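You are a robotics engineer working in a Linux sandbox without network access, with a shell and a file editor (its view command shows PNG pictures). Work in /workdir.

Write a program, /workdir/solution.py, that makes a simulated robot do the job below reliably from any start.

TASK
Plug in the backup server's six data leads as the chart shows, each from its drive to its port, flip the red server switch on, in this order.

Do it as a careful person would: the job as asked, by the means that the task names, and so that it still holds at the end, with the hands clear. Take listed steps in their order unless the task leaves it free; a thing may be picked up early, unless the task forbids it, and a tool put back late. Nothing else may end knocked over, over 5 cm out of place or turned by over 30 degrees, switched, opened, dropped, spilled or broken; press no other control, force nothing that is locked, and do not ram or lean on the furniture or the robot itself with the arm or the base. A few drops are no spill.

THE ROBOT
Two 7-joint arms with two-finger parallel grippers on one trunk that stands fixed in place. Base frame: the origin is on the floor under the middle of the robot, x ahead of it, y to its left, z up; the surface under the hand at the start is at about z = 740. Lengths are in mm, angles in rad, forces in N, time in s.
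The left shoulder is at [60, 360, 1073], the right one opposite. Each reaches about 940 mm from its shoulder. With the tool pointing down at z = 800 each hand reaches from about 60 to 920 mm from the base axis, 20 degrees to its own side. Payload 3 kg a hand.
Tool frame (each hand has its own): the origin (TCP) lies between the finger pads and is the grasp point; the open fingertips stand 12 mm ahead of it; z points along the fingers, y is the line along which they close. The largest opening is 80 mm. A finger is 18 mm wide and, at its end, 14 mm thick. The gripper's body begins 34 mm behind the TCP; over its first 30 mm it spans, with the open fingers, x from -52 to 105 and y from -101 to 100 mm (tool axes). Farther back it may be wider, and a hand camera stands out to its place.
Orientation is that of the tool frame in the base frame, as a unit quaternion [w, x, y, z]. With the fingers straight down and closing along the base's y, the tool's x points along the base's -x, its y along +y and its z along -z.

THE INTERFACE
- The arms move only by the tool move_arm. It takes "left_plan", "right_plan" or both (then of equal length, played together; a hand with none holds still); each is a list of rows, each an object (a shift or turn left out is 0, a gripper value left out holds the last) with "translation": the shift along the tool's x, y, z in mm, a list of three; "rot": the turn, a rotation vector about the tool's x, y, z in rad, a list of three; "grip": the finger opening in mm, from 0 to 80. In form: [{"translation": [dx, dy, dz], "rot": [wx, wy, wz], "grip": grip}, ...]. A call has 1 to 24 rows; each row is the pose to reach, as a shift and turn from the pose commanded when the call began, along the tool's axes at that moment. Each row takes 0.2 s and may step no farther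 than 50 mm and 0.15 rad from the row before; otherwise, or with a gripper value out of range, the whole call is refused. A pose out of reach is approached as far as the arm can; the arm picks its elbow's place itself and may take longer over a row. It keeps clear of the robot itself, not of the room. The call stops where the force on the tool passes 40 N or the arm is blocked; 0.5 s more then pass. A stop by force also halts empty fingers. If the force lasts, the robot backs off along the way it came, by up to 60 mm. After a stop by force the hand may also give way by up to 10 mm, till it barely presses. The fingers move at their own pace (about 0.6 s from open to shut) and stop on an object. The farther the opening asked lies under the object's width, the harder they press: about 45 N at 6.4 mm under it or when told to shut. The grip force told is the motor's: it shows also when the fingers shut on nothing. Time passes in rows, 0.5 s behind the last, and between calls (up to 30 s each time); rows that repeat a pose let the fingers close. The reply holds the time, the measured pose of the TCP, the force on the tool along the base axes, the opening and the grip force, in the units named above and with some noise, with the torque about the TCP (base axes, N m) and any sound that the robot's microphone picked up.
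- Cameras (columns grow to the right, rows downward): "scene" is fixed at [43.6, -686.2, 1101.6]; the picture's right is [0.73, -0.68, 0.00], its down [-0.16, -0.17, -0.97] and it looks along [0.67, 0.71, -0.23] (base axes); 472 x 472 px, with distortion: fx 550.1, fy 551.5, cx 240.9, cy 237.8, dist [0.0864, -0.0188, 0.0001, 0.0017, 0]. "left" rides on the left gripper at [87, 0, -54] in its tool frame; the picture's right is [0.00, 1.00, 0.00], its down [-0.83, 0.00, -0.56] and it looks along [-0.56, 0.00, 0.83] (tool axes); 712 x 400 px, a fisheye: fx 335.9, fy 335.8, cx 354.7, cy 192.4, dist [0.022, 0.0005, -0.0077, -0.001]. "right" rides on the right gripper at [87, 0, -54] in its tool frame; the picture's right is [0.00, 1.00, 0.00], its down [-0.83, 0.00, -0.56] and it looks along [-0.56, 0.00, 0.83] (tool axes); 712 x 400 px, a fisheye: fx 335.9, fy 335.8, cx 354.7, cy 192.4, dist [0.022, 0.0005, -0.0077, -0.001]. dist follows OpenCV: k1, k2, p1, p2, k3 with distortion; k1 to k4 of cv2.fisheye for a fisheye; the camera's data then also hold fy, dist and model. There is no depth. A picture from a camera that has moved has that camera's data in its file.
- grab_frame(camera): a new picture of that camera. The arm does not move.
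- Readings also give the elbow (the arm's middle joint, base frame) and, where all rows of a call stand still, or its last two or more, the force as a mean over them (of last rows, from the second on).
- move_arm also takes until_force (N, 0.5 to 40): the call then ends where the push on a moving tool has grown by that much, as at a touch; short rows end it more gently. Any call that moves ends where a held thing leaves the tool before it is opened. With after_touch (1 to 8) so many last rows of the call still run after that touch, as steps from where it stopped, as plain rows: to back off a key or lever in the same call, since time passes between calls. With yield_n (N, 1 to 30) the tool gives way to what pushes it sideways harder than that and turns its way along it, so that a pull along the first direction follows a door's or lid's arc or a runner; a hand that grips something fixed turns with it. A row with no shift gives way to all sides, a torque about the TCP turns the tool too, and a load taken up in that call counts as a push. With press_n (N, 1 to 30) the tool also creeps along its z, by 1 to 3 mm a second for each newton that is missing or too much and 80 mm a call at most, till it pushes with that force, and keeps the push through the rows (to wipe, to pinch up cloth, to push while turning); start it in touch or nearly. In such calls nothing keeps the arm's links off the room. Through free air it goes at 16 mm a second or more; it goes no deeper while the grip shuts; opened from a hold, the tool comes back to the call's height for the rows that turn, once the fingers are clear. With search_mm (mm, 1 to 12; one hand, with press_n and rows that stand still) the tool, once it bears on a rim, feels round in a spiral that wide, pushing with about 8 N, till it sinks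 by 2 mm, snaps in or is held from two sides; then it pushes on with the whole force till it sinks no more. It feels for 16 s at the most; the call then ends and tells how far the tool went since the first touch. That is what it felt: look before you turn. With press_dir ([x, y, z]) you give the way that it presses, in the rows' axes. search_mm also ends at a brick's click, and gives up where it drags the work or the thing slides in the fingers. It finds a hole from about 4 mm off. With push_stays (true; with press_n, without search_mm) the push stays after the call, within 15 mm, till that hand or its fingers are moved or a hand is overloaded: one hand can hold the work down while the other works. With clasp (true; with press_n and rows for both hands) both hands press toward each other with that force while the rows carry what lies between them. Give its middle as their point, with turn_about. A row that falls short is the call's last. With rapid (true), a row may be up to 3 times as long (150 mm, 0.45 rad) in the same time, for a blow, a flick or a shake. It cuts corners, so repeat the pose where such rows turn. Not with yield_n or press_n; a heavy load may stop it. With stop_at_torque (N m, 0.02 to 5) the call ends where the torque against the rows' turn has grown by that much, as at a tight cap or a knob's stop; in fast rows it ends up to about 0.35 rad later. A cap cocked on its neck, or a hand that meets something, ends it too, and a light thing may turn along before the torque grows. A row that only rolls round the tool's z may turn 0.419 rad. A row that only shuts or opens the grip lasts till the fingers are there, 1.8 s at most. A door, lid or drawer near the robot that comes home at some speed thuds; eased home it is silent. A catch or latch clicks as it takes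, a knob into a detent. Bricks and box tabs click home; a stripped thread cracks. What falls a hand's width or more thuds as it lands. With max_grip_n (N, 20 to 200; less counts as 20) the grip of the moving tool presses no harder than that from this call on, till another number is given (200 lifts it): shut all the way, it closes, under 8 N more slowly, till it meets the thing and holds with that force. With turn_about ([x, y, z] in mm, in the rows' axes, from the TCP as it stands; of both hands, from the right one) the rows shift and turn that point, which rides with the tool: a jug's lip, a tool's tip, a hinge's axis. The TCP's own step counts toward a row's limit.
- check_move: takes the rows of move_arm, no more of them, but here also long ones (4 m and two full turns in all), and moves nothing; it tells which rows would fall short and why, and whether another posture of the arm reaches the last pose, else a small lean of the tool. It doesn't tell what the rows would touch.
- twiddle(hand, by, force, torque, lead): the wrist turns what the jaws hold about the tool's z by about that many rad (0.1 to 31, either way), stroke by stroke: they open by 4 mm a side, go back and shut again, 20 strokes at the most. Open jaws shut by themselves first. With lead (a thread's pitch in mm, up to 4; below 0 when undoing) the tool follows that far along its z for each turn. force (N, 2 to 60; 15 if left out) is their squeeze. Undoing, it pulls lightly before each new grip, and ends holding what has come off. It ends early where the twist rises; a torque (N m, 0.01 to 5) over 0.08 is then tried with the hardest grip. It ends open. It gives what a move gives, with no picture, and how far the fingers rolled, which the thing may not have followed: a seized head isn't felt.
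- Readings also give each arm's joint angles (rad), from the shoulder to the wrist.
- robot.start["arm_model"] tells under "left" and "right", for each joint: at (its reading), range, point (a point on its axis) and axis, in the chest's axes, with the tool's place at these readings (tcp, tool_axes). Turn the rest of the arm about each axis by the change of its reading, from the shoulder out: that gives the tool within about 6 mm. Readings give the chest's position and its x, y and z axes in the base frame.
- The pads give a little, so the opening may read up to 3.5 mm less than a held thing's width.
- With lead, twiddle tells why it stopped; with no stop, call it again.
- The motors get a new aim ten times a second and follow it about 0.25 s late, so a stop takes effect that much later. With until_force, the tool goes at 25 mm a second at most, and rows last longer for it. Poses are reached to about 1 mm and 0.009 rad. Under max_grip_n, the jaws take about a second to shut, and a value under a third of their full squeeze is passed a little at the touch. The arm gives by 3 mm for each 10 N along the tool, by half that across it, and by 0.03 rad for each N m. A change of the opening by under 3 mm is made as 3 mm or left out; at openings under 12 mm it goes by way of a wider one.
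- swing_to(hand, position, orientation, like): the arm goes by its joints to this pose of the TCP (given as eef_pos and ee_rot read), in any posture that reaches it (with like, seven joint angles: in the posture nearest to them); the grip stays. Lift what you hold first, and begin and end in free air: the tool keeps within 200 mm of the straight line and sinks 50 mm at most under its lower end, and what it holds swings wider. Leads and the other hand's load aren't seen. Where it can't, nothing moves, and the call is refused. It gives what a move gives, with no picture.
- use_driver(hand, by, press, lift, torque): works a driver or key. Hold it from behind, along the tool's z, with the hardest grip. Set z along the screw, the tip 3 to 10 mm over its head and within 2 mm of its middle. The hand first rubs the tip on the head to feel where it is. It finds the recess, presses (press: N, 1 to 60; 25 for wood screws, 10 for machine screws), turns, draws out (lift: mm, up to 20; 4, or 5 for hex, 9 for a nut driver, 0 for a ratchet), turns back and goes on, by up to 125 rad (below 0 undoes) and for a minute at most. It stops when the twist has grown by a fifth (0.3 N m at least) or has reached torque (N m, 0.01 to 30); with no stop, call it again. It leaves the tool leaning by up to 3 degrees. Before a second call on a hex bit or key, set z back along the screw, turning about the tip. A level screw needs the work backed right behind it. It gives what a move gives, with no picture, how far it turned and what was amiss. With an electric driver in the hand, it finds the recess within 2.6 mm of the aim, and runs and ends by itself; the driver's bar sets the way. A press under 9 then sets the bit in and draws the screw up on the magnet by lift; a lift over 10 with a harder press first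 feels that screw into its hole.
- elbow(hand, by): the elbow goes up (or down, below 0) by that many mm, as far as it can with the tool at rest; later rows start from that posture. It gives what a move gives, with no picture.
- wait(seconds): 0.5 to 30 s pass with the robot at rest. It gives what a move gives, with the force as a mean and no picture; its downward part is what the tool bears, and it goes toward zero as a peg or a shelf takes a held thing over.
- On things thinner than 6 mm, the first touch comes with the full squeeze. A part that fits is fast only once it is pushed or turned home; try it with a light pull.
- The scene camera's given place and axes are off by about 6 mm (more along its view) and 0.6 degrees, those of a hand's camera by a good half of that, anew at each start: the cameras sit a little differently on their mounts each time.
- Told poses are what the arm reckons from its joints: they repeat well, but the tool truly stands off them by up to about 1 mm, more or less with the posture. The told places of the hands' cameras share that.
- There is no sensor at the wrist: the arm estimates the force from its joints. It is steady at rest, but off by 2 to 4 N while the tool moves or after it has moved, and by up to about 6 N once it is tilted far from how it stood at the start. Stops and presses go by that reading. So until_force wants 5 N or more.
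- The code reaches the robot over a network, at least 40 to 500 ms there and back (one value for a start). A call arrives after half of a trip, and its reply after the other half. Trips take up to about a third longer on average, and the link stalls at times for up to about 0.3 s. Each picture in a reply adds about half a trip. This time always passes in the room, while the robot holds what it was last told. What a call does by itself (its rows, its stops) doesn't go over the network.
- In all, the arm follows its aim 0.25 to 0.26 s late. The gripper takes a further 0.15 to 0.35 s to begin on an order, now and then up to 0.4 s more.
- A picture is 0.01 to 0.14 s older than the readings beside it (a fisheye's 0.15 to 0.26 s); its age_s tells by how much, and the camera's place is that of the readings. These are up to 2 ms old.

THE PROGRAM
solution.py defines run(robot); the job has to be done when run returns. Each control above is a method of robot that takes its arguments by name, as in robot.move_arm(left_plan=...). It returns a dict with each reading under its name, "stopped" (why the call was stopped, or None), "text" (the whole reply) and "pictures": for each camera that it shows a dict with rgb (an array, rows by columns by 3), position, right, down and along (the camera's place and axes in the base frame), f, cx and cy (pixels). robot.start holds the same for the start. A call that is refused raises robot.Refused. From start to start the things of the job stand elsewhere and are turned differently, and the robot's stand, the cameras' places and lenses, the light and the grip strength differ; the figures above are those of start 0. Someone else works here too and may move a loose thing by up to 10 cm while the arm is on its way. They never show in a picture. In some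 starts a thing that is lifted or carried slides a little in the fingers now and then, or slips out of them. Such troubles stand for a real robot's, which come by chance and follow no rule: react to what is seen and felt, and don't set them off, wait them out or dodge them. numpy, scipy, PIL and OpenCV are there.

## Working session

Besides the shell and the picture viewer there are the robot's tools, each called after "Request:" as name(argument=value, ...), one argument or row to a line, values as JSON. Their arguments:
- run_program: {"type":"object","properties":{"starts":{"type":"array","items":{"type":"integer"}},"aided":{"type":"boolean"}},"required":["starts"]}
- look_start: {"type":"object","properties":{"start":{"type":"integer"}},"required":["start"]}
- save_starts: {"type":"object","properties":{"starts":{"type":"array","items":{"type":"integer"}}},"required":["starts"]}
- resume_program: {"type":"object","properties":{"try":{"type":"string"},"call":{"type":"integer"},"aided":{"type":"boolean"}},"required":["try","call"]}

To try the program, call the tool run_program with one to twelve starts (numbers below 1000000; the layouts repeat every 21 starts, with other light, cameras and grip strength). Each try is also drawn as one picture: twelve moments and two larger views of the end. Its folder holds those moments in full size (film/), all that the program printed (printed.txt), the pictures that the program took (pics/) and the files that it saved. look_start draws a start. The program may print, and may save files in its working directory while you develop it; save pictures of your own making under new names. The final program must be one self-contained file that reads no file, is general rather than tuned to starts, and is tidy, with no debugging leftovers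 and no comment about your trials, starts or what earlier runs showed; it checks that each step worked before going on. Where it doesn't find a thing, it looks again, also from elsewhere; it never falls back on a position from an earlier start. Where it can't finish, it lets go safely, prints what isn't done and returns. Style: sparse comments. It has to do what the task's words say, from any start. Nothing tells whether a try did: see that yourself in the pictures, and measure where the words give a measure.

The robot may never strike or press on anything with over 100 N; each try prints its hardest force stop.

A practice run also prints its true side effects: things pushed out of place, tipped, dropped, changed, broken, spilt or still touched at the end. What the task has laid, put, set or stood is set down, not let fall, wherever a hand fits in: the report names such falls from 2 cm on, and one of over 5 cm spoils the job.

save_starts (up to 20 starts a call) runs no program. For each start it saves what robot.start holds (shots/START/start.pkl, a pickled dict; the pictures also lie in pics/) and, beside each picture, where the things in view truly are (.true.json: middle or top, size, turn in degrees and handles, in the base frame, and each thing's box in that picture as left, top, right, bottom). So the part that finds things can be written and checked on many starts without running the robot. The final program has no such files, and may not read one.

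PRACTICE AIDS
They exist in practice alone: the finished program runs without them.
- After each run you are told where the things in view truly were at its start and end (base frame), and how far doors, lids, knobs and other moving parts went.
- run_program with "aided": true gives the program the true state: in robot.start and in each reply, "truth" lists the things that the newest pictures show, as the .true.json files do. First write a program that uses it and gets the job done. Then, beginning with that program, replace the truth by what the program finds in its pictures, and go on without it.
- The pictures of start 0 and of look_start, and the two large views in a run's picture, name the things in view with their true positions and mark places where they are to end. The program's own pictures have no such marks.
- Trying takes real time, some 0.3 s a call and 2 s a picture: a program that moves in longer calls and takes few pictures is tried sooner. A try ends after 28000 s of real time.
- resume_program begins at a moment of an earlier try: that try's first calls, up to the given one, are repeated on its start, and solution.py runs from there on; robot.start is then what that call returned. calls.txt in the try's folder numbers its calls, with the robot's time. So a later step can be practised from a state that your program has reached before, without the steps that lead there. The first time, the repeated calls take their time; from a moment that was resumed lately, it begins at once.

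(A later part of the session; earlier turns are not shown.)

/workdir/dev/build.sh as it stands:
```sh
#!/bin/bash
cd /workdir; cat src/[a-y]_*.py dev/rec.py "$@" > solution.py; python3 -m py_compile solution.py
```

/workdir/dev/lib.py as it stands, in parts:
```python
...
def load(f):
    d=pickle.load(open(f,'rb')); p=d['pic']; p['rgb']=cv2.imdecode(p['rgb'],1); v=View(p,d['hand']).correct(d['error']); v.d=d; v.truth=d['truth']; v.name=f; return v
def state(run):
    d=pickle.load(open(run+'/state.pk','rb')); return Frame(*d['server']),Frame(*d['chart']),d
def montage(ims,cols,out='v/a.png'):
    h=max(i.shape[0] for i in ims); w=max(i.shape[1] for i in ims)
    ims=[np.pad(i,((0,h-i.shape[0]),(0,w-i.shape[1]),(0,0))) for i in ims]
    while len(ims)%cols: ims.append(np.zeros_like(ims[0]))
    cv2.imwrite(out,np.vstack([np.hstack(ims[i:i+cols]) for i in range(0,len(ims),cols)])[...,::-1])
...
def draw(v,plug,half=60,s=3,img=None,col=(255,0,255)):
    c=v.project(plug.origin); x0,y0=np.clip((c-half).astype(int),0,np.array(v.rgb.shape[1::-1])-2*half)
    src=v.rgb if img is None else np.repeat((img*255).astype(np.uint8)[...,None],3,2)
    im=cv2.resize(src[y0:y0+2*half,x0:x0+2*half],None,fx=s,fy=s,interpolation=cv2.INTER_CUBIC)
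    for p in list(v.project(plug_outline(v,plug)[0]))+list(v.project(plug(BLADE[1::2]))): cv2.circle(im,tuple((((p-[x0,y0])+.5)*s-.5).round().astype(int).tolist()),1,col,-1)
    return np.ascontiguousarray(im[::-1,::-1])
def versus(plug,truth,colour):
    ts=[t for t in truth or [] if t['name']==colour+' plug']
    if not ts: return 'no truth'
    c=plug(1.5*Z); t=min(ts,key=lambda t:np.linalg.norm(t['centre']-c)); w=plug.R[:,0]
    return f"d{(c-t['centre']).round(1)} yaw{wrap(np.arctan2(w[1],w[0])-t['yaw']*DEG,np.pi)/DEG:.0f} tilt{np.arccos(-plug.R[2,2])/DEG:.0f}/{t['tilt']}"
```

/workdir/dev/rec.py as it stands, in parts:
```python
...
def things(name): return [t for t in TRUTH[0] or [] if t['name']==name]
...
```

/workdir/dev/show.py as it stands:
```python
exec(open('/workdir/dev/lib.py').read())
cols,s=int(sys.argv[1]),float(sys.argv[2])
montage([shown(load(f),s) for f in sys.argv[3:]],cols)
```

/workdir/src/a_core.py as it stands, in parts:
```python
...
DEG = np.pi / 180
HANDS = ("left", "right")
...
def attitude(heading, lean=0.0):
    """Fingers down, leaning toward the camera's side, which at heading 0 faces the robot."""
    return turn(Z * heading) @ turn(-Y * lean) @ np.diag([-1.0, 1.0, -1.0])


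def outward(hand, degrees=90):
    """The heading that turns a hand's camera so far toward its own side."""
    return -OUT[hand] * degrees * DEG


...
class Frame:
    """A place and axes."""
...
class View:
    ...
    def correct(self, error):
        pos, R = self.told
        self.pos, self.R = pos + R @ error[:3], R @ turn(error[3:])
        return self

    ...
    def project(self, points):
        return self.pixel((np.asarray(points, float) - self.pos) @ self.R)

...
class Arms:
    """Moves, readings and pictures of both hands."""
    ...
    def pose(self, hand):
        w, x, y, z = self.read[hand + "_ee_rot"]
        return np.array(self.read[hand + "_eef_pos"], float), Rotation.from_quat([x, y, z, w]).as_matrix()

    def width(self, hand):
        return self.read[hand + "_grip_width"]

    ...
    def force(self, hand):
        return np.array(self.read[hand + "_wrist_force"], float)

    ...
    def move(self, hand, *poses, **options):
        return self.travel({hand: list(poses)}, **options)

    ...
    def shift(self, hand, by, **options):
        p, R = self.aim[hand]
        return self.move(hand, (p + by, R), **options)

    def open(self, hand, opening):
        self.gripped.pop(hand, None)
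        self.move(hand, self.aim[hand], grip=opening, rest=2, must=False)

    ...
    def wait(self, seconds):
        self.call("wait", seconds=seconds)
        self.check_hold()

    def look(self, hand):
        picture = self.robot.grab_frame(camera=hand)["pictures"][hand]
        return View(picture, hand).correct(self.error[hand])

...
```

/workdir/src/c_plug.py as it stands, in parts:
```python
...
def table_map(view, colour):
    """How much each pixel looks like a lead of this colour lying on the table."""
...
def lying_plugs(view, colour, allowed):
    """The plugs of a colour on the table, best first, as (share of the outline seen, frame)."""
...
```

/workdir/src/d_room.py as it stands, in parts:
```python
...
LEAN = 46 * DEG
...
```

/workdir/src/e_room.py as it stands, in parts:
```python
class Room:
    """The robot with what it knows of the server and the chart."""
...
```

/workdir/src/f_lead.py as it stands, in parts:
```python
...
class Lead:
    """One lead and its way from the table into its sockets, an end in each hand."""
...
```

```bash
cd /workdir; tail -n +15 runs/021_start0/log.txt | cut -c1-330; echo; tail -n +15 runs/021_start17/log.txt | cut -c1-260
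```

```text
   # REACH True left [776.  58. 878.] every row is in reach
   # LEAD ('green', 2, 0) [True, False]
  37.0 gpick swin l p[ 470  350 1070] hd0 ln8 w79.9 F[ 0 -1  1] el[  34  360 1399] q[ 0.  -0.3  0.   2.4  0.   1.2  0. ] 
  37.9 gpick swin r p[ 470 -350 1070] hd-0 ln8 w79.9 F[-1 -1  0] el[  34 -360 1399] q[ 0.  -0.3  0.   2.4  0.   1.2  0. ] 
   # TABLE 13 [([586.0, 499.0], 'd[-1.9  1.1 -0.1] yaw-1 tilt90/90'), ([602.0, 533.0], 'd[-1.7  0.6 -0.1] yaw0 tilt90/90')]
   # TABLE 14 []
   # REACH True left [586. 499. 755.] every row is in reach
  41.6 gpick move l p[ 586  500 1001] hd-39 ln0 w31.7 F[0 1 2] el[ 163  383 1382] q[-0.1  0.1 -0.2  2.2  0.   0.9 -1. ] 
  43.4 gpick move l p[586 500 835] hd-39 ln0 w31.7 F[0 1 1] el[ 253  392 1335] q[-0.1  0.4 -0.2  2.2  0.1  0.5 -1. ] 
   # TABLE 15 [([603.0, 533.0], 'd[-0.8  0.8 -0.2] yaw-0 tilt90/90'), ([592.0, 496.0], 'd[ 3.5 -2.5 -0.1] yaw-0 tilt90/90')]
  45.4 gpick move l p[592 496 777] hd-38 ln0 w31.7 F[1 0 1] el[ 290  397 1302] q[-0.1  0.5 -0.1  2.2  0.1  0.4 -1. ] 
  47.0 gpick move l p[592 496 763] hd-38 ln0 w31.4 F[0 1 3] el[ 297  398 1294] q[-0.1  0.6 -0.1  2.2  0.1  0.4 -1. ] stopped in row 2 (left hand): the force on the tool changed by as much as was asked; the commanded pose now lies on the row's line, as far along as the tool got
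  48.1 gpick move l p[592 496 763] hd-38 ln0 w31.7 F[0 1 2] el[ 297  398 1294] q[-0.1  0.6 -0.1  2.2  0.1  0.4 -1. ] 
   # SETBACK pick the green plug was not taken

   # REACH True left [756. -18. 878.] every row is in reach
   # LEAD ('green', 2, 0) [True, False]
  38.4 gpick swin l p[ 470  350 1070] hd0 ln8 w79.9 F[0 1 2] el[  35  360 1399] q[ 0.  -0.3  0.   2.4  0.   1.2  0. ] 
  39.2 gpick swin r p[ 470 -350 1070] hd0 ln8 w79.9 F[0 1 0] el[  35 -359 1399] q[ 0.  -0.3  0.   2.4  0.   1.2  0. ] 
   # TABLE 13 [([599.0, 394.0], 'd[-0.7 -1.  -0.1] yaw-0 tilt90/90'), ([607.0, 441.0], 'd[-0.7 -0.8 -0.1] yaw-0 tilt90/90')]
   # TABLE 14 []
   # REACH True left [599. 394. 755.] every row is in reach
  42.9 gpick move l p[ 599  395 1000] hd-9 ln0 w32.2 F[-1  1  0] el[ 162  366 1383] q[-0.   0.1 -0.   2.2  0.   0.9 -0.2] 
  44.7 gpick move l p[599 394 835] hd-9 ln0 w32.2 F[ 0  0 -1] el[ 252  367 1337] q[-0.   0.4 -0.   2.3  0.   0.5 -0.2] 
   # TABLE 15 [([606.0, 442.0], 'd[-1.3 -0.1 -0.5] yaw-0 tilt91/90'), ([598.0, 395.0], 'd[-1.4 -0.2 -0.2] yaw-1 tilt90/90')]
  46.9 gpick move l p[598 395 778] hd-10 ln0 w32.2 F[-2  1  0] el[ 288  370 1307] q[-0.   0.5 -0.   2.2  0.   0.4 -0.3] 
  48.6 gpick move l p[598 395 755] hd-10 ln0 w32.2 F[-1  1 -1] el[ 300  371 1294] q[-0.   0.6 -0.   2.2  0.   0.4 -0.3] 
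  50.2 gpick move l p[598 395 756] hd-10 ln0 w16.0 F[-1  1 -1] el[ 300  371 1294] q[-0.   0.6 -0.   2.2  0.   0.4 -0.3] 
  53.0 ghoist move l p[ 430  397 1003] hd-42 ln0 w16.0 F[-1 -1  0] el[  -4  361 1393] q[-0.1 -0.5 -0.   2.7 -0.   0.9 -0.8] 
  55.6 ghoist move l p[ 400  395 1283] hd-90 ln0 w16.0 F[1 1 2] el[ -64  395 1373] q[ 0.2 -0.7 -0.2  2.1 -0.1  1.7 -1.6] 
  59.7 ghoist move l p[ 400   67 1282] hd-90 ln0 w16.0 F[-2  1 -1] el[  23  347 1397] q[ 0.3 -0.3  0.3  1.9  0.1  1.6 -0.9] 
  63.5 gcatch move r p[ 400 -230 1040] hd120 ln20 w50.0 F[ 0  1 -2] el[   6 -437 1386] q[ 0.6 -0.5 -0.4  2.6  0.2  1.1 -1.9] 
  65.5 ghanging move r p[ 467  -38 1027] hd150 ln29 w50.0 F[ 2  1 -1] el[ 155 -292 1378] q[ 0.9  0.1 -0.4  2.   0.5  1.3 -2.3] 
  67.5 ghanging move r p[ 445  -64 1027] hd125 ln29 w50.0 F[ 1  1 -3] el[ 113 -343 1395] q[ 0.9 -0.1 -0.4  2.3  0.6  1.1 -2. ] 
  69.5 ghanging move r p[ 414  -77 1028] hd100 ln29 w50.0 F[ 0  3 -2] el[  64 -388 1398] q[ 0.8 -0.3 -0.3  2.6  0.6  0.7 -1.6] 
   # shares [0.92, 0.82, 0.86] d[-0.7  2.2 -2.3] yaw2 tilt2/3
   # HANG 18 [ 6.  3. -7.] d[-0.7  2.2 -2.3] yaw2 tilt2/3
  72.9 gcatch move l p[ 460   24 1289] hd-164 ln0 w16.0 F[-3  0  0] el[  98  321 1395] q[ 0.5 -0.1  0.2  1.6  0.   1.6 -2.2] 
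  74.5 catch wait 
  78.4 ghanging move r p[ 468  -39 1027] hd150 ln29 w50.0 F[1 1 0] el[ 174 -326 1377] q[-0.2  0.1  0.8  2.1  0.4  1.3 -2.2] 
  80.4 ghanging move r p[ 445  -64 1027] hd125 ln29 w50.0 F[ 0  2 -2] el[  97 -313 1394] q[-0.2 -0.1  0.7  2.3  0.7  1.1 -2.1] 
  82.4 ghanging move r p[ 414  -77 1027] hd100 ln29 w50.0 F[ 0  3 -2] el[  12 -292 1389] q[-0.2 -0.4  0.7  2.5  0.9  1.  -1.8] 
   # shares [0.83, 0.65, 0.87] d[-0.6  1.  -1.1] yaw-5 tilt3/3
   # HANG 21 [-3. -2.  0.] d[-0.6  1.  -1.1] yaw-5 tilt3/3
  84.6 gcatch move r p[412 -49 939] hd108 ln45 w50.0 F[ 0  2 -2] el[ 126 -317 1390] q[-0.2 -0.   0.7  2.5  1.2  0.8 -2.3] 
  86.6 gcatch move r p[398  -7 938] hd109 ln45 w50.0 F[ 0  2 -2] el[ 134 -311 1387] q[-0.1  0.   0.8  2.5  1.2  0.7 -2.3] 
  88.5 gcatch move r p[398  -7 938] hd109 ln45 w12.1 F[ 0  2 -2] el[ 134 -311 1387] q[-0.1  0.   0.8  2.5  1.2  0.7 -2.3] 
   # HELD 23 right off [-5.6 -0.   0.6] lean 45 w 12.1 True d[-2.1  5.7 -1.3] yaw-0 tilt2/2
  92.7 glet_hang move l p[401   1 954] hd-105 ln70 w16.0 F[-1  1  1] el[ 159  305 1379] q[ 0.5  0.1 -0.   2.5  1.6  1.2 -2.6] 
  92.7 glet_hang move r p[ 399  -67 1248] hd90 ln0 w12.1 F[-1  0 -1] el[ -32 -257 1369] q[-0.4 -0.6  0.8  2.   0.4  1.6 -1.2] 
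  94.3 glet_hang move l p[400   0 955] hd-105 ln70 w50.0 F[-1  1 -1] el[ 159  305 1379] q[ 0.5  0.1 -0.   2.5  1.6  1.2 -2.6] 
  95.9 glet_hang move l p[400 130 960] hd-110 ln46 w50.0 F[-3  1  1] el[  92  355 1398] q[ 0.4 -0.2 -0.1  2.6  1.   1.  -2.3] 
  96.7 ghoist move r p[ 400  -68 1247] hd90 ln0 w12.1 F[0 0 0] el[ -32 -257 1369] q[-0.4 -0.6  0.8  2.   0.4  1.6 -1.2] 
  98.1 gcatch move l p[ 400  230 1040] hd-120 ln20 w50.0 F[-2 -1 -1] el[  -7  384 1392] q[ 0.3 -0.5 -0.1  2.6  0.3  1.1 -2. ] 
 100.1 ghanging move l p[ 468   39 1025] hd-150 ln29 w50.0 F[-1  1  0] el[ 161  304 1378] q[ 0.5  0.1  0.   2.1  0.4  1.3 -2.3] 
 102.1 ghanging move l p[ 445   65 1025] hd-125 ln29 w50.0 F[-1  0  2] el[ 108  333 1395] q[ 0.5 -0.1  0.   2.3  0.6  1.1 -2. ] 
 104.1 ghanging move l p[ 414   78 1026] hd-100 ln29 w50.0 F[ 0  2 -1] el[  46  359 1399] q[ 0.5 -0.3  0.1  2.6  0.7  0.8 -1.7] 
   # shares [0.79, 0.84, 0.6] d[ 0.8  0.  -3. ] yaw-14 tilt12/13
   # HANG 26 [-10.  -0.  -3.] d[ 0.8  0.  -3. ] yaw-14 tilt12/13
 107.0 gcatch move r p[ 465  -20 1250] hd153 ln0 w12.1 F[-1  1  0] el[  78 -298 1393] q[-0.3 -0.2  0.9  1.7  0.1  1.5 -2.1] 
 108.6 catch wait 
 112.7 ghanging move l p[ 468   40 1026] hd-150 ln29 w50.0 F[-2  0  0] el[ 234  420 1343] q[ 2.3 -0.5 -1.7  2.1 -0.   1.2 -1.9] 
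 114.7 ghanging move l p[ 445   64 1025] hd-125 ln29 w50.0 F[-2 -1  0] el[ 173  447 1367] q[ 1.9 -0.4 -1.3  2.4  0.1  0.9 -1.7] 
 116.7 ghanging move l p[ 414   78 1026] hd-100 ln29 w50.0 F[-1  0 -1] el[ 121  478 1371] q[ 1.5 -0.5 -1.   2.6  0.1  0.6 -1.2] 
   # shares [0.89, 0.73, 0.6] d[-0.1 -0.3 -3.7] yaw3 tilt12/13
   # HANG 29 [-1. -2. -1.] d[-0.1 -0.3 -3.7] yaw3 tilt12/13
 118.9 gcatch move l p[406  46 946] hd-98 ln35 w50.0 F[-1 -1  0] el[ 183  436 1366] q[ 2.  -0.4 -1.4  2.6  0.4  0.4 -1.5] 
 120.9 gcatch move l p[400   2 938] hd-97 ln35 w50.0 F[0 3 1] el[ 205  404 1362] q[ 2.3 -0.4 -1.6  2.6  0.4  0.3 -1.4] 
 122.7 gcatch move l p[400   2 938] hd-97 ln35 w15.7 F[0 3 1] el[ 205  404 1362] q[ 2.3 -0.4 -1.6  2.6  0.4  0.3 -1.4] 
   # HELD 31 left off [-0.4  1.5 -2.9] lean 46 w 15.7 True d[ 2.5 12.5  1.1] yaw1 tilt12/12
 125.2 gto_drive move l p[ 400  105 1083] hd-90 ln25 w0.0 F[-1 -2 -1] el[  64  506 1365] q[ 1.2 -0.6 -0.7  2.6 -0.   0.8 -0.9] heard: thud | stopped in row 9 (left hand): the held thing left the tool; the commanded pose is now the measured one
 125.2 gto_drive move r p[ 404 -105 1097] hd93 ln24 w12.1 F[ 0  2 -2] el[ -56 -274 1366] q[-0.3 -0.6  0.7  2.5  0.9  1.2 -1.7] heard: thud | stopped in row 9 (left hand): the held thing left the tool; the commanded pose is now the measured one
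   # SETBACK to_drive the plug slipped out of the left hand
```

```bash
cd /workdir; ls runs/021_start17/*.pk | tail -19 | xargs -n1 basename | tr '\n' ' '; python3 dev/show.py 2 0.9 runs/021_start0/015* runs/021_start17/02[23]* runs/021_start17/029* runs/021_start17/03[01]*; python3 - <<'EOF'
exec(open('/workdir/dev/lib.py').read())
for f in sorted(glob.glob('runs/021_start17/0[23]*.pk')):
    v=load(f); ts=[t for t in v.truth if t['name']=='green plug']; t=min(ts,key=lambda t:t['centre'][2]); print(f[-22:],t['centre'],t['yaw'],t['tilt'])
EOF
```

```text
014r_gsearch.pk 015l_gpick.pk 016r_ghanging.pk 017r_ghanging.pk 018r_ghanging.pk 019r_ghanging.pk 020r_ghanging.pk 021r_ghanging.pk 022r_gcatch.pk 023r_ginspect.pk 024l_ghanging.pk 025l_ghanging.pk 026l_ghanging.pk 027l_ghanging.pk 028l_ghanging.pk 029l_ghanging.pk 030l_gcatch.pk 031l_ginspect.pk state.pk art17/020r_ghanging.pk [398.0, -3.0, 930.0] -67.0 3
art17/021r_ghanging.pk [398.0, -3.0, 930.0] -67.0 3
start17/022r_gcatch.pk [398.0, -3.0, 930.0] -67.0 3
art17/023r_ginspect.pk [397.0, -2.0, 930.0] -71.0 2
art17/024l_ghanging.pk [389.0, 0.0, 929.0] -74.0 13
art17/025l_ghanging.pk [389.0, 0.0, 929.0] -74.0 13
art17/026l_ghanging.pk [389.0, 0.0, 929.0] -74.0 13
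art17/027l_ghanging.pk [399.0, -1.0, 931.0] -11.0 13
art17/028l_ghanging.pk [399.0, -1.0, 931.0] -11.0 13
art17/029l_ghanging.pk [399.0, -1.0, 931.0] -11.0 13
start17/030l_gcatch.pk [399.0, -1.0, 931.0] -11.0 13
art17/031l_ginspect.pk [397.0, -15.0, 930.0] -8.0 12
```

View /workdir/v/a.png

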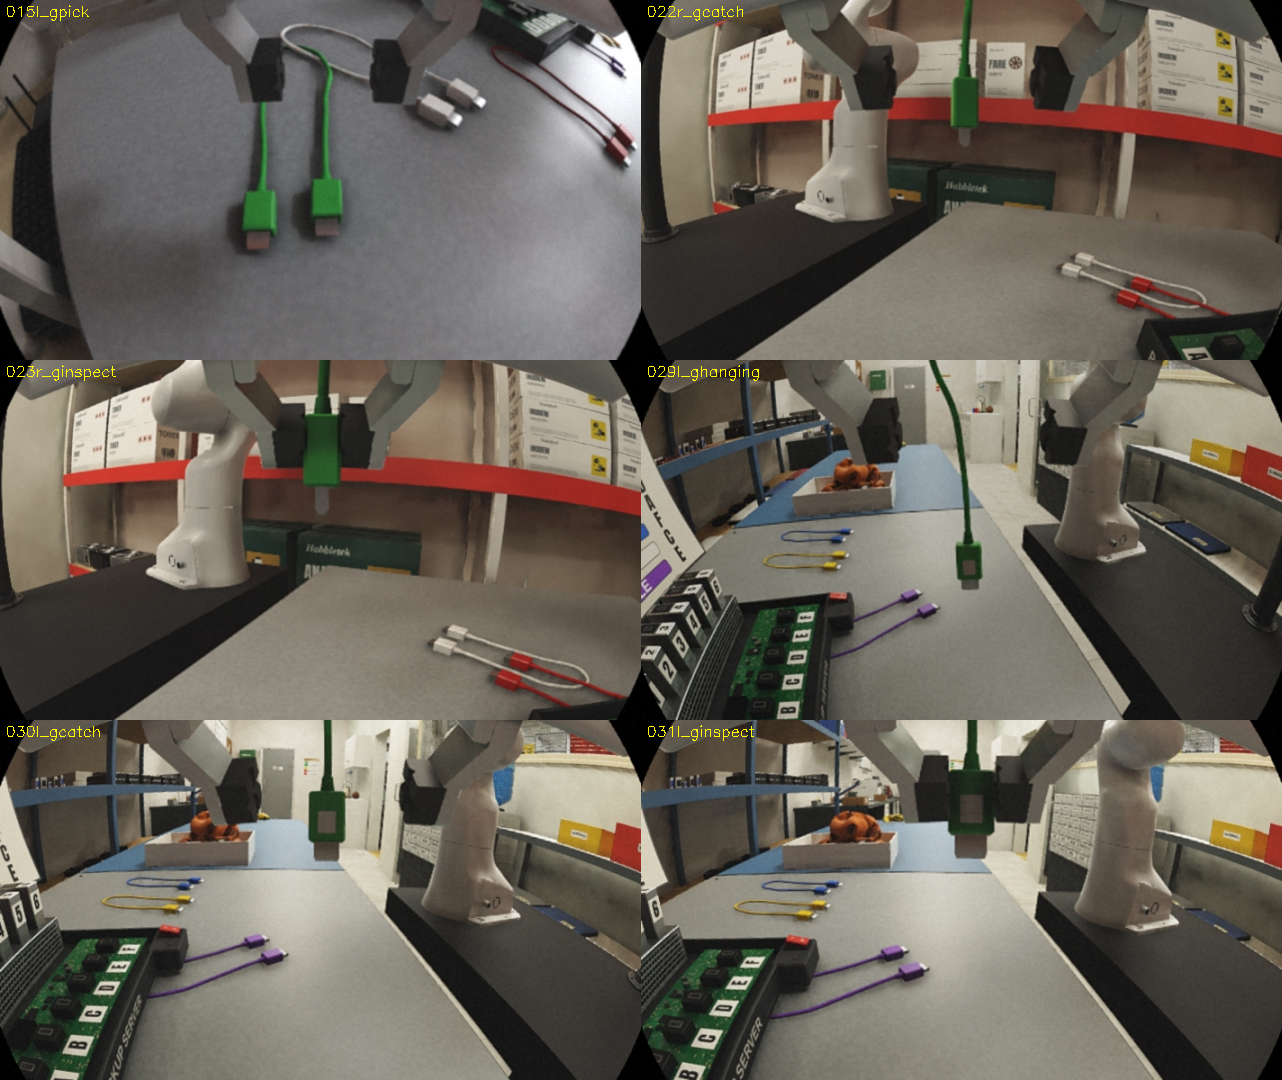

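```bash
cd /workdir; python3 - <<'EOF'
exec(open('/workdir/dev/lib.py').read())
s,c,d=state('runs/021_start17')
ims=[]
def crop(v,p,half,sc):
    c=v.project(p).astype(int); x0,y0=np.clip(c-half,0,np.array(v.rgb.shape[1::-1])-2*half)
    im=cv2.resize(v.rgb[y0:y0+2*half,x0:x0+2*half],None,fx=sc,fy=sc,interpolation=cv2.INTER_CUBIC)[::-1,::-1]
    return (255*(im/255.)**0.6).astype(np.uint8)
L=lambda n: (lambda v: v.correct(d['error'][v.hand]))(load(glob.glob(f'runs/021_start17/{n:03d}*')[0]))
ims=[crop(L(3),s(137,80,858),50,4),crop(L(4),s(137,40,858),50,4),crop(L(5),s(0,40,780),50,4),crop(L(4),s(0,60,780),50,4)]
v=L(30); ims.append(crop(v,np.array([399,-1,925.]),50,4)); v=L(15); ims.append(crop(v,np.array([596,395,746.]),50,4))
montage(ims,3)
EOF
```

```text
(no output)
```

View /workdir/v/a.png

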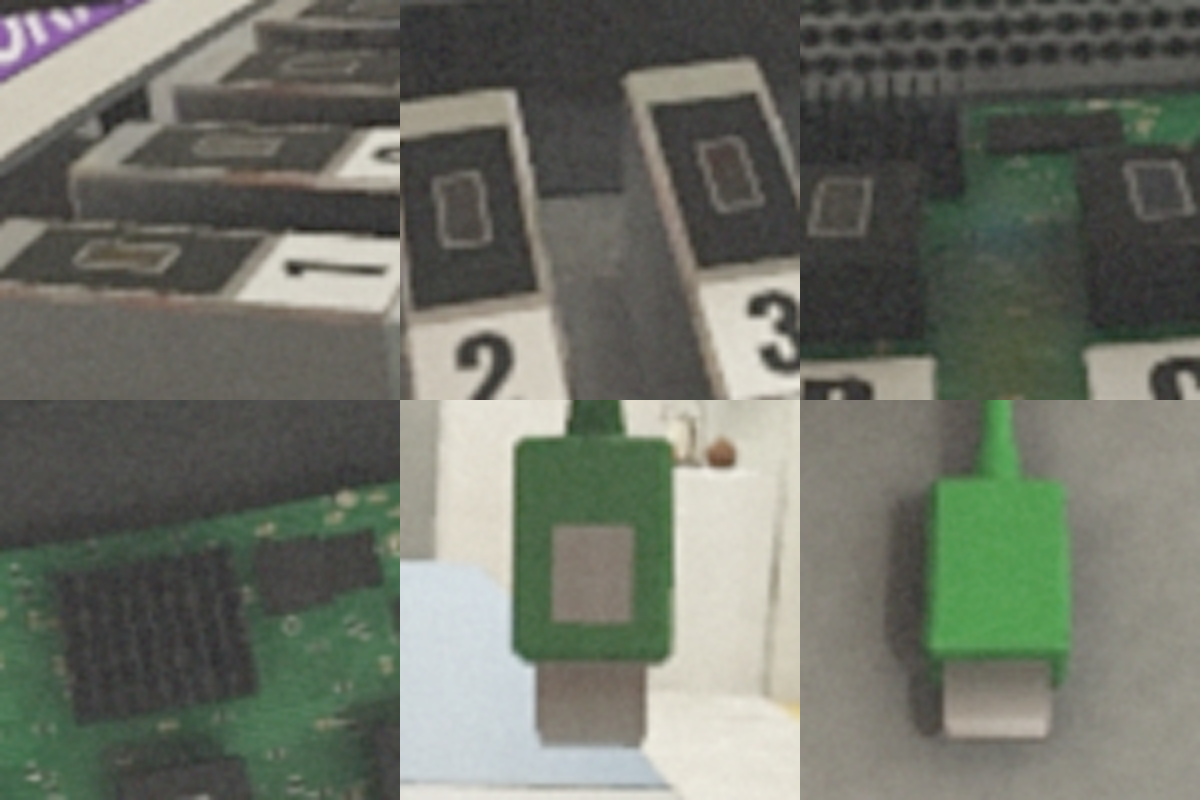

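```bash
cd /workdir; python3 - <<'EOF'
exec(open('/workdir/dev/lib.py').read())
import json
D=[]
for n in range(20):
    T={}
    for cam in ('scene','left','right'):
        for t in json.load(open(f'/workdir/shots/{n}/pics/000_{cam}.true.json'))['things']:
            if t['name'].endswith('plug'): T[(t['name'],tuple(t['centre']))]=t
    T=list(T.values())
    for t in T:
        ya=t['yaw']*DEG; w=np.array([np.cos(ya),np.sin(ya),0]); a=np.cross(Z,w)
        d=[(abs((np.array(u['centre'])-t['centre'])@w),u['name']==t['name']) for u in T if u is not t and abs((np.array(u['centre'])-t['centre'])@a)<28]
        if d and min(d)[0]<40: D.append((n,t['name'][0],round(min(d)[0]),min(d)[1]))
print(D)
v=load(glob.glob('runs/021_start0/015*')[0])
r=lying_plugs(v,'green',lambda p:p[...,0]>300)
for s,p in r: print(round(s,2),versus(p,v.truth,'green'))
m=table_map(v,'green')
montage([draw(v,p,45,4) for s,p in r[:2]]+[draw(v,p,45,4,m) for s,p in r[:2]],4)
EOF
```

```text
[(0, 'g', 37, True), (0, 'g', 37, True), (0, 'w', 39, True), (0, 'w', 40, True)]
0.93 d[-0.8  0.8 -0.2] yaw-0 tilt90/90
0.85 d[ 3.5 -2.5 -0.1] yaw-0 tilt90/90
0.26 d[ 14.9 -16.2  -0.1] yaw-20 tilt90/90
0.25 d[ 92.8 -81.5  -0.1] yaw-12 tilt90/90
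0.19 d[ 20.9 -12.8   0. ] yaw4 tilt90/90
```

View /workdir/v/a.png

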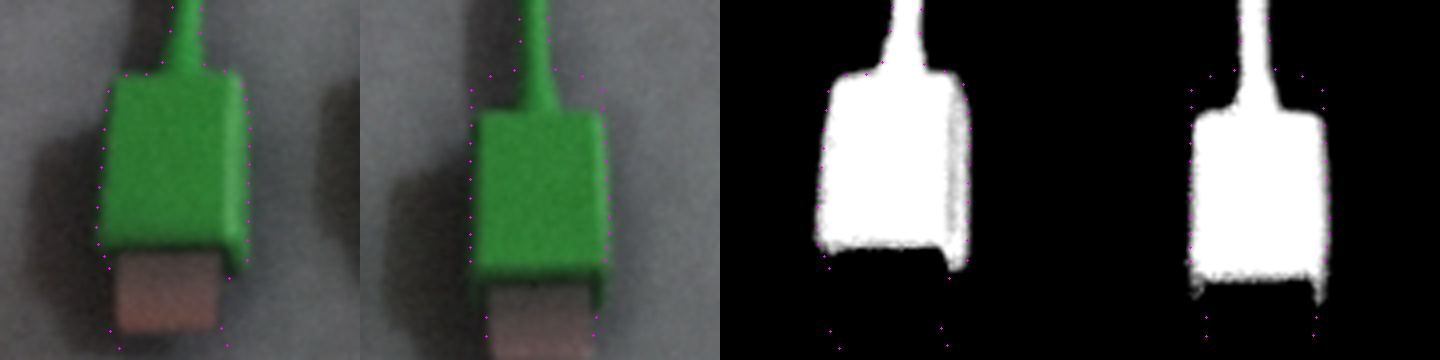

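```bash
cd /workdir; sed -n '28,36p;58,68p' runs/021_start17/calls.txt | cut -c1-150
```

```text
28 37.5 s check_move
29 38.4 s swing_to
30 39.2 s swing_to
31 39.3 s grab_frame
32 40.4 s grab_frame
33 41.4 s check_move
34 41.5 s check_move
35 42.9 s move_arm
36 44.7 s move_arm
58 82.4 s move_arm
59 82.5 s grab_frame
60 84.6 s move_arm
61 84.7 s grab_frame
62 86.6 s move_arm
63 88.5 s move_arm
64 88.5 s grab_frame
65 92.7 s move_arm
66 94.3 s move_arm
67 95.9 s move_arm
68 96.7 s move_arm
```

```bash
cd /workdir; cat >> dev/rec.py <<'EOF'
def restore(robot,run,shot=None,row=None):
    """dev: rebuild the state of an earlier try"""
    d=_pk.load(open(f'/workdir/runs/{run}/state.pk','rb'))
    arms=Arms.__new__(Arms); arms.robot=robot; arms.read=robot.start; arms.aim={h:arms.pose(h) for h in HANDS}; arms.error=d['error']; arms.mount=d['mount']; arms.sounds=[]
    arms.gripped={h:arms.width(h) for h in HANDS if 1<arms.width(h)<19}
    room=Room.__new__(Room); room.arms=arms; room.server=Frame(*d['server']); room.chart=Frame(*d['chart']); room.rows=d['rows']
    _pk.dump(d,open('state.pk','wb'))
    if shot is None: return room,None
    import glob; s=_pk.load(open(glob.glob(f'/workdir/runs/{run}/{shot:03d}*.pk')[0],'rb'))
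    lead=Lead(room,*[r for r in d['rows'] if r[0]==s['colour']][0]); lead.held={h:Frame(*f) for h,f in s['held'].items()}; LAST[0]=lead; COL[0]=lead.colour
    return room,lead
EOF
cat > dev/ex11.py <<'EOF'
def run(robot):
    room,lead=restore(robot,'021_start17',23); arms=room.arms; spot=lead.spot
    def low(tag):
        arms.look('left'); t=min(things('green plug'),key=lambda t:t['centre'][2]); print(tag,t['centre'],t['yaw'],t['tilt'],arms.force('left'),np.round(arms.read['left_joint angles'],1)); return t
    low('start')
    for lean,z in ((95,915),):
        R=attitude(outward('left',105),lean*DEG)
        arms.move('left',(np.array([spot[0],0,940.]),R),step=15); low('leant')
        print(arms.move('left',(np.array([spot[0],0,880.]),R),step=4,until_force=6,must=False)); low('taut')
    arms.shift('left',Z*8); arms.open('left',50); arms.wait(2); low('free')
    arms.move('left',(spot+[0,130,30],attitude(outward('left',110),LEAN)),step=30); arms.wait(2); low('away')
    arms.move('left',(spot+[0,130,0],attitude(outward('left',100),60*DEG)),step=30); low('side')
EOF
dev/build.sh dev/ex11.py
```

```text
(no output)
```

Request:
resume_program(
  try="021_start17",
  call=65,
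  aided=true,
)

```text
start 17: the program ran to its end; ended at 112 s after 16 calls; force stops 0; side effects: nas green lead a is still touched; picture: runs/022_start17/film.png
truly, at the start (base frame, mm): red data lead middle [651.0, 130.0, 744.0]; red plug middle [574.0, 208.0, 746.0], turned -124.0 degrees; red plug middle [548.0, 168.0, 746.0], turned -123.0 degrees; yellow data lead middle [708.0, -391.0, 743.0]; yellow plug middle [609.0, -345.0, 746.0], turned -102.0 degrees; yellow plug middle [599.0, -392.0, 746.0], turned -102.0 degrees; green data lead middle [707.0, 401.0, 743.0]; green plug middle [606.0, 442.0, 746.0], turned -99.0 degrees; green plug middle [598.0, 395.0, 746.0], turned -99.0 degrees; blue data lead middle [719.0, -524.0, 743.0]; blue plug middle [622.0, -474.0, 746.0], turned -105.0 degrees; blue plug middle [610.0, -520.0, 746.0], turned -105.0 degrees; white data lead middle [589.0, 208.0, 743.0]; white plug middle [502.0, 274.0, 746.0], turned -115.0 degrees; white plug middle [482.0, 230.0, 746.0], turned -115.0 degrees; purple data lead middle [531.0, -152.0, 743.0]
truly, at the end (base frame, mm): red data lead middle [651.0, 130.0, 744.0]; red plug middle [574.0, 208.0, 746.0], turned -124.0 degrees; red plug middle [548.0, 168.0, 746.0], turned -123.0 degrees; yellow data lead middle [708.0, -391.0, 743.0]; yellow plug middle [609.0, -345.0, 746.0], turned -102.0 degrees; yellow plug middle [599.0, -392.0, 746.0], turned -102.0 degrees; green data lead middle [395.0, -38.0, 1098.0]; green plug middle [400.0, -70.0, 1237.0], turned -90.0 degrees; green plug middle [398.0, -24.0, 905.0], turned -110.0 degrees; blue data lead middle [719.0, -524.0, 743.0]; blue plug middle [622.0, -474.0, 746.0], turned -105.0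 degrees; blue plug middle [610.0, -520.0, 746.0], turned -105.0 degrees; white data lead middle [589.0, 208.0, 743.0]; white plug middle [502.0, 274.0, 746.0], turned -115.0 degrees; white plug middle [482.0, 230.0, 746.0], turned -115.0 degrees; purple data lead middle [531.0, -152.0, 743.0]
start [398.0, -8.0, 951.0] 165.0 25 [-1.   1.1  1.3] [ 0.5  0.1 -0.   2.5  1.6  1.2 -2.6]
leant [397.0, -10.0, 941.0] 165.0 0 [-2.3  1.3 -3.3] [ 0.4  0.4 -0.   2.4  1.7  1.6 -2.8]
False
taut [396.0, -11.0, 889.0] 165.0 0 [-1.6  0.8  0.3] [ 0.4  0.5 -0.   2.4  1.7  1.6 -2.9]
free [398.0, -21.0, 905.0] -110.0 12 [-0.9  1.2 -1.6] [ 0.4  0.5 -0.   2.4  1.7  1.6 -2.9]
away [398.0, -24.0, 905.0] -110.0 12 [-1.  -1.2 -0.5] [ 0.4 -0.2 -0.1  2.6  1.   1.  -2.3]
side [398.0, -24.0, 905.0] -110.0 12 [-0.2 -0.8 -1. ] [ 0.4 -0.  -0.2  2.7  1.4  1.1 -2.6]
```

```bash
cd /workdir; python3 dev/show.py 2 0.8 runs/022_start17/00[3456]*; python3 -c "
from PIL import Image; import glob
print(sorted(glob.glob('runs/022_start17/film/*'))[-4:])"
```

```text
['runs/022_start17/film/08_87s.png', 'runs/022_start17/film/09_99s.png', 'runs/022_start17/film/10_105s.png', 'runs/022_start17/film/11_112s.png']
```

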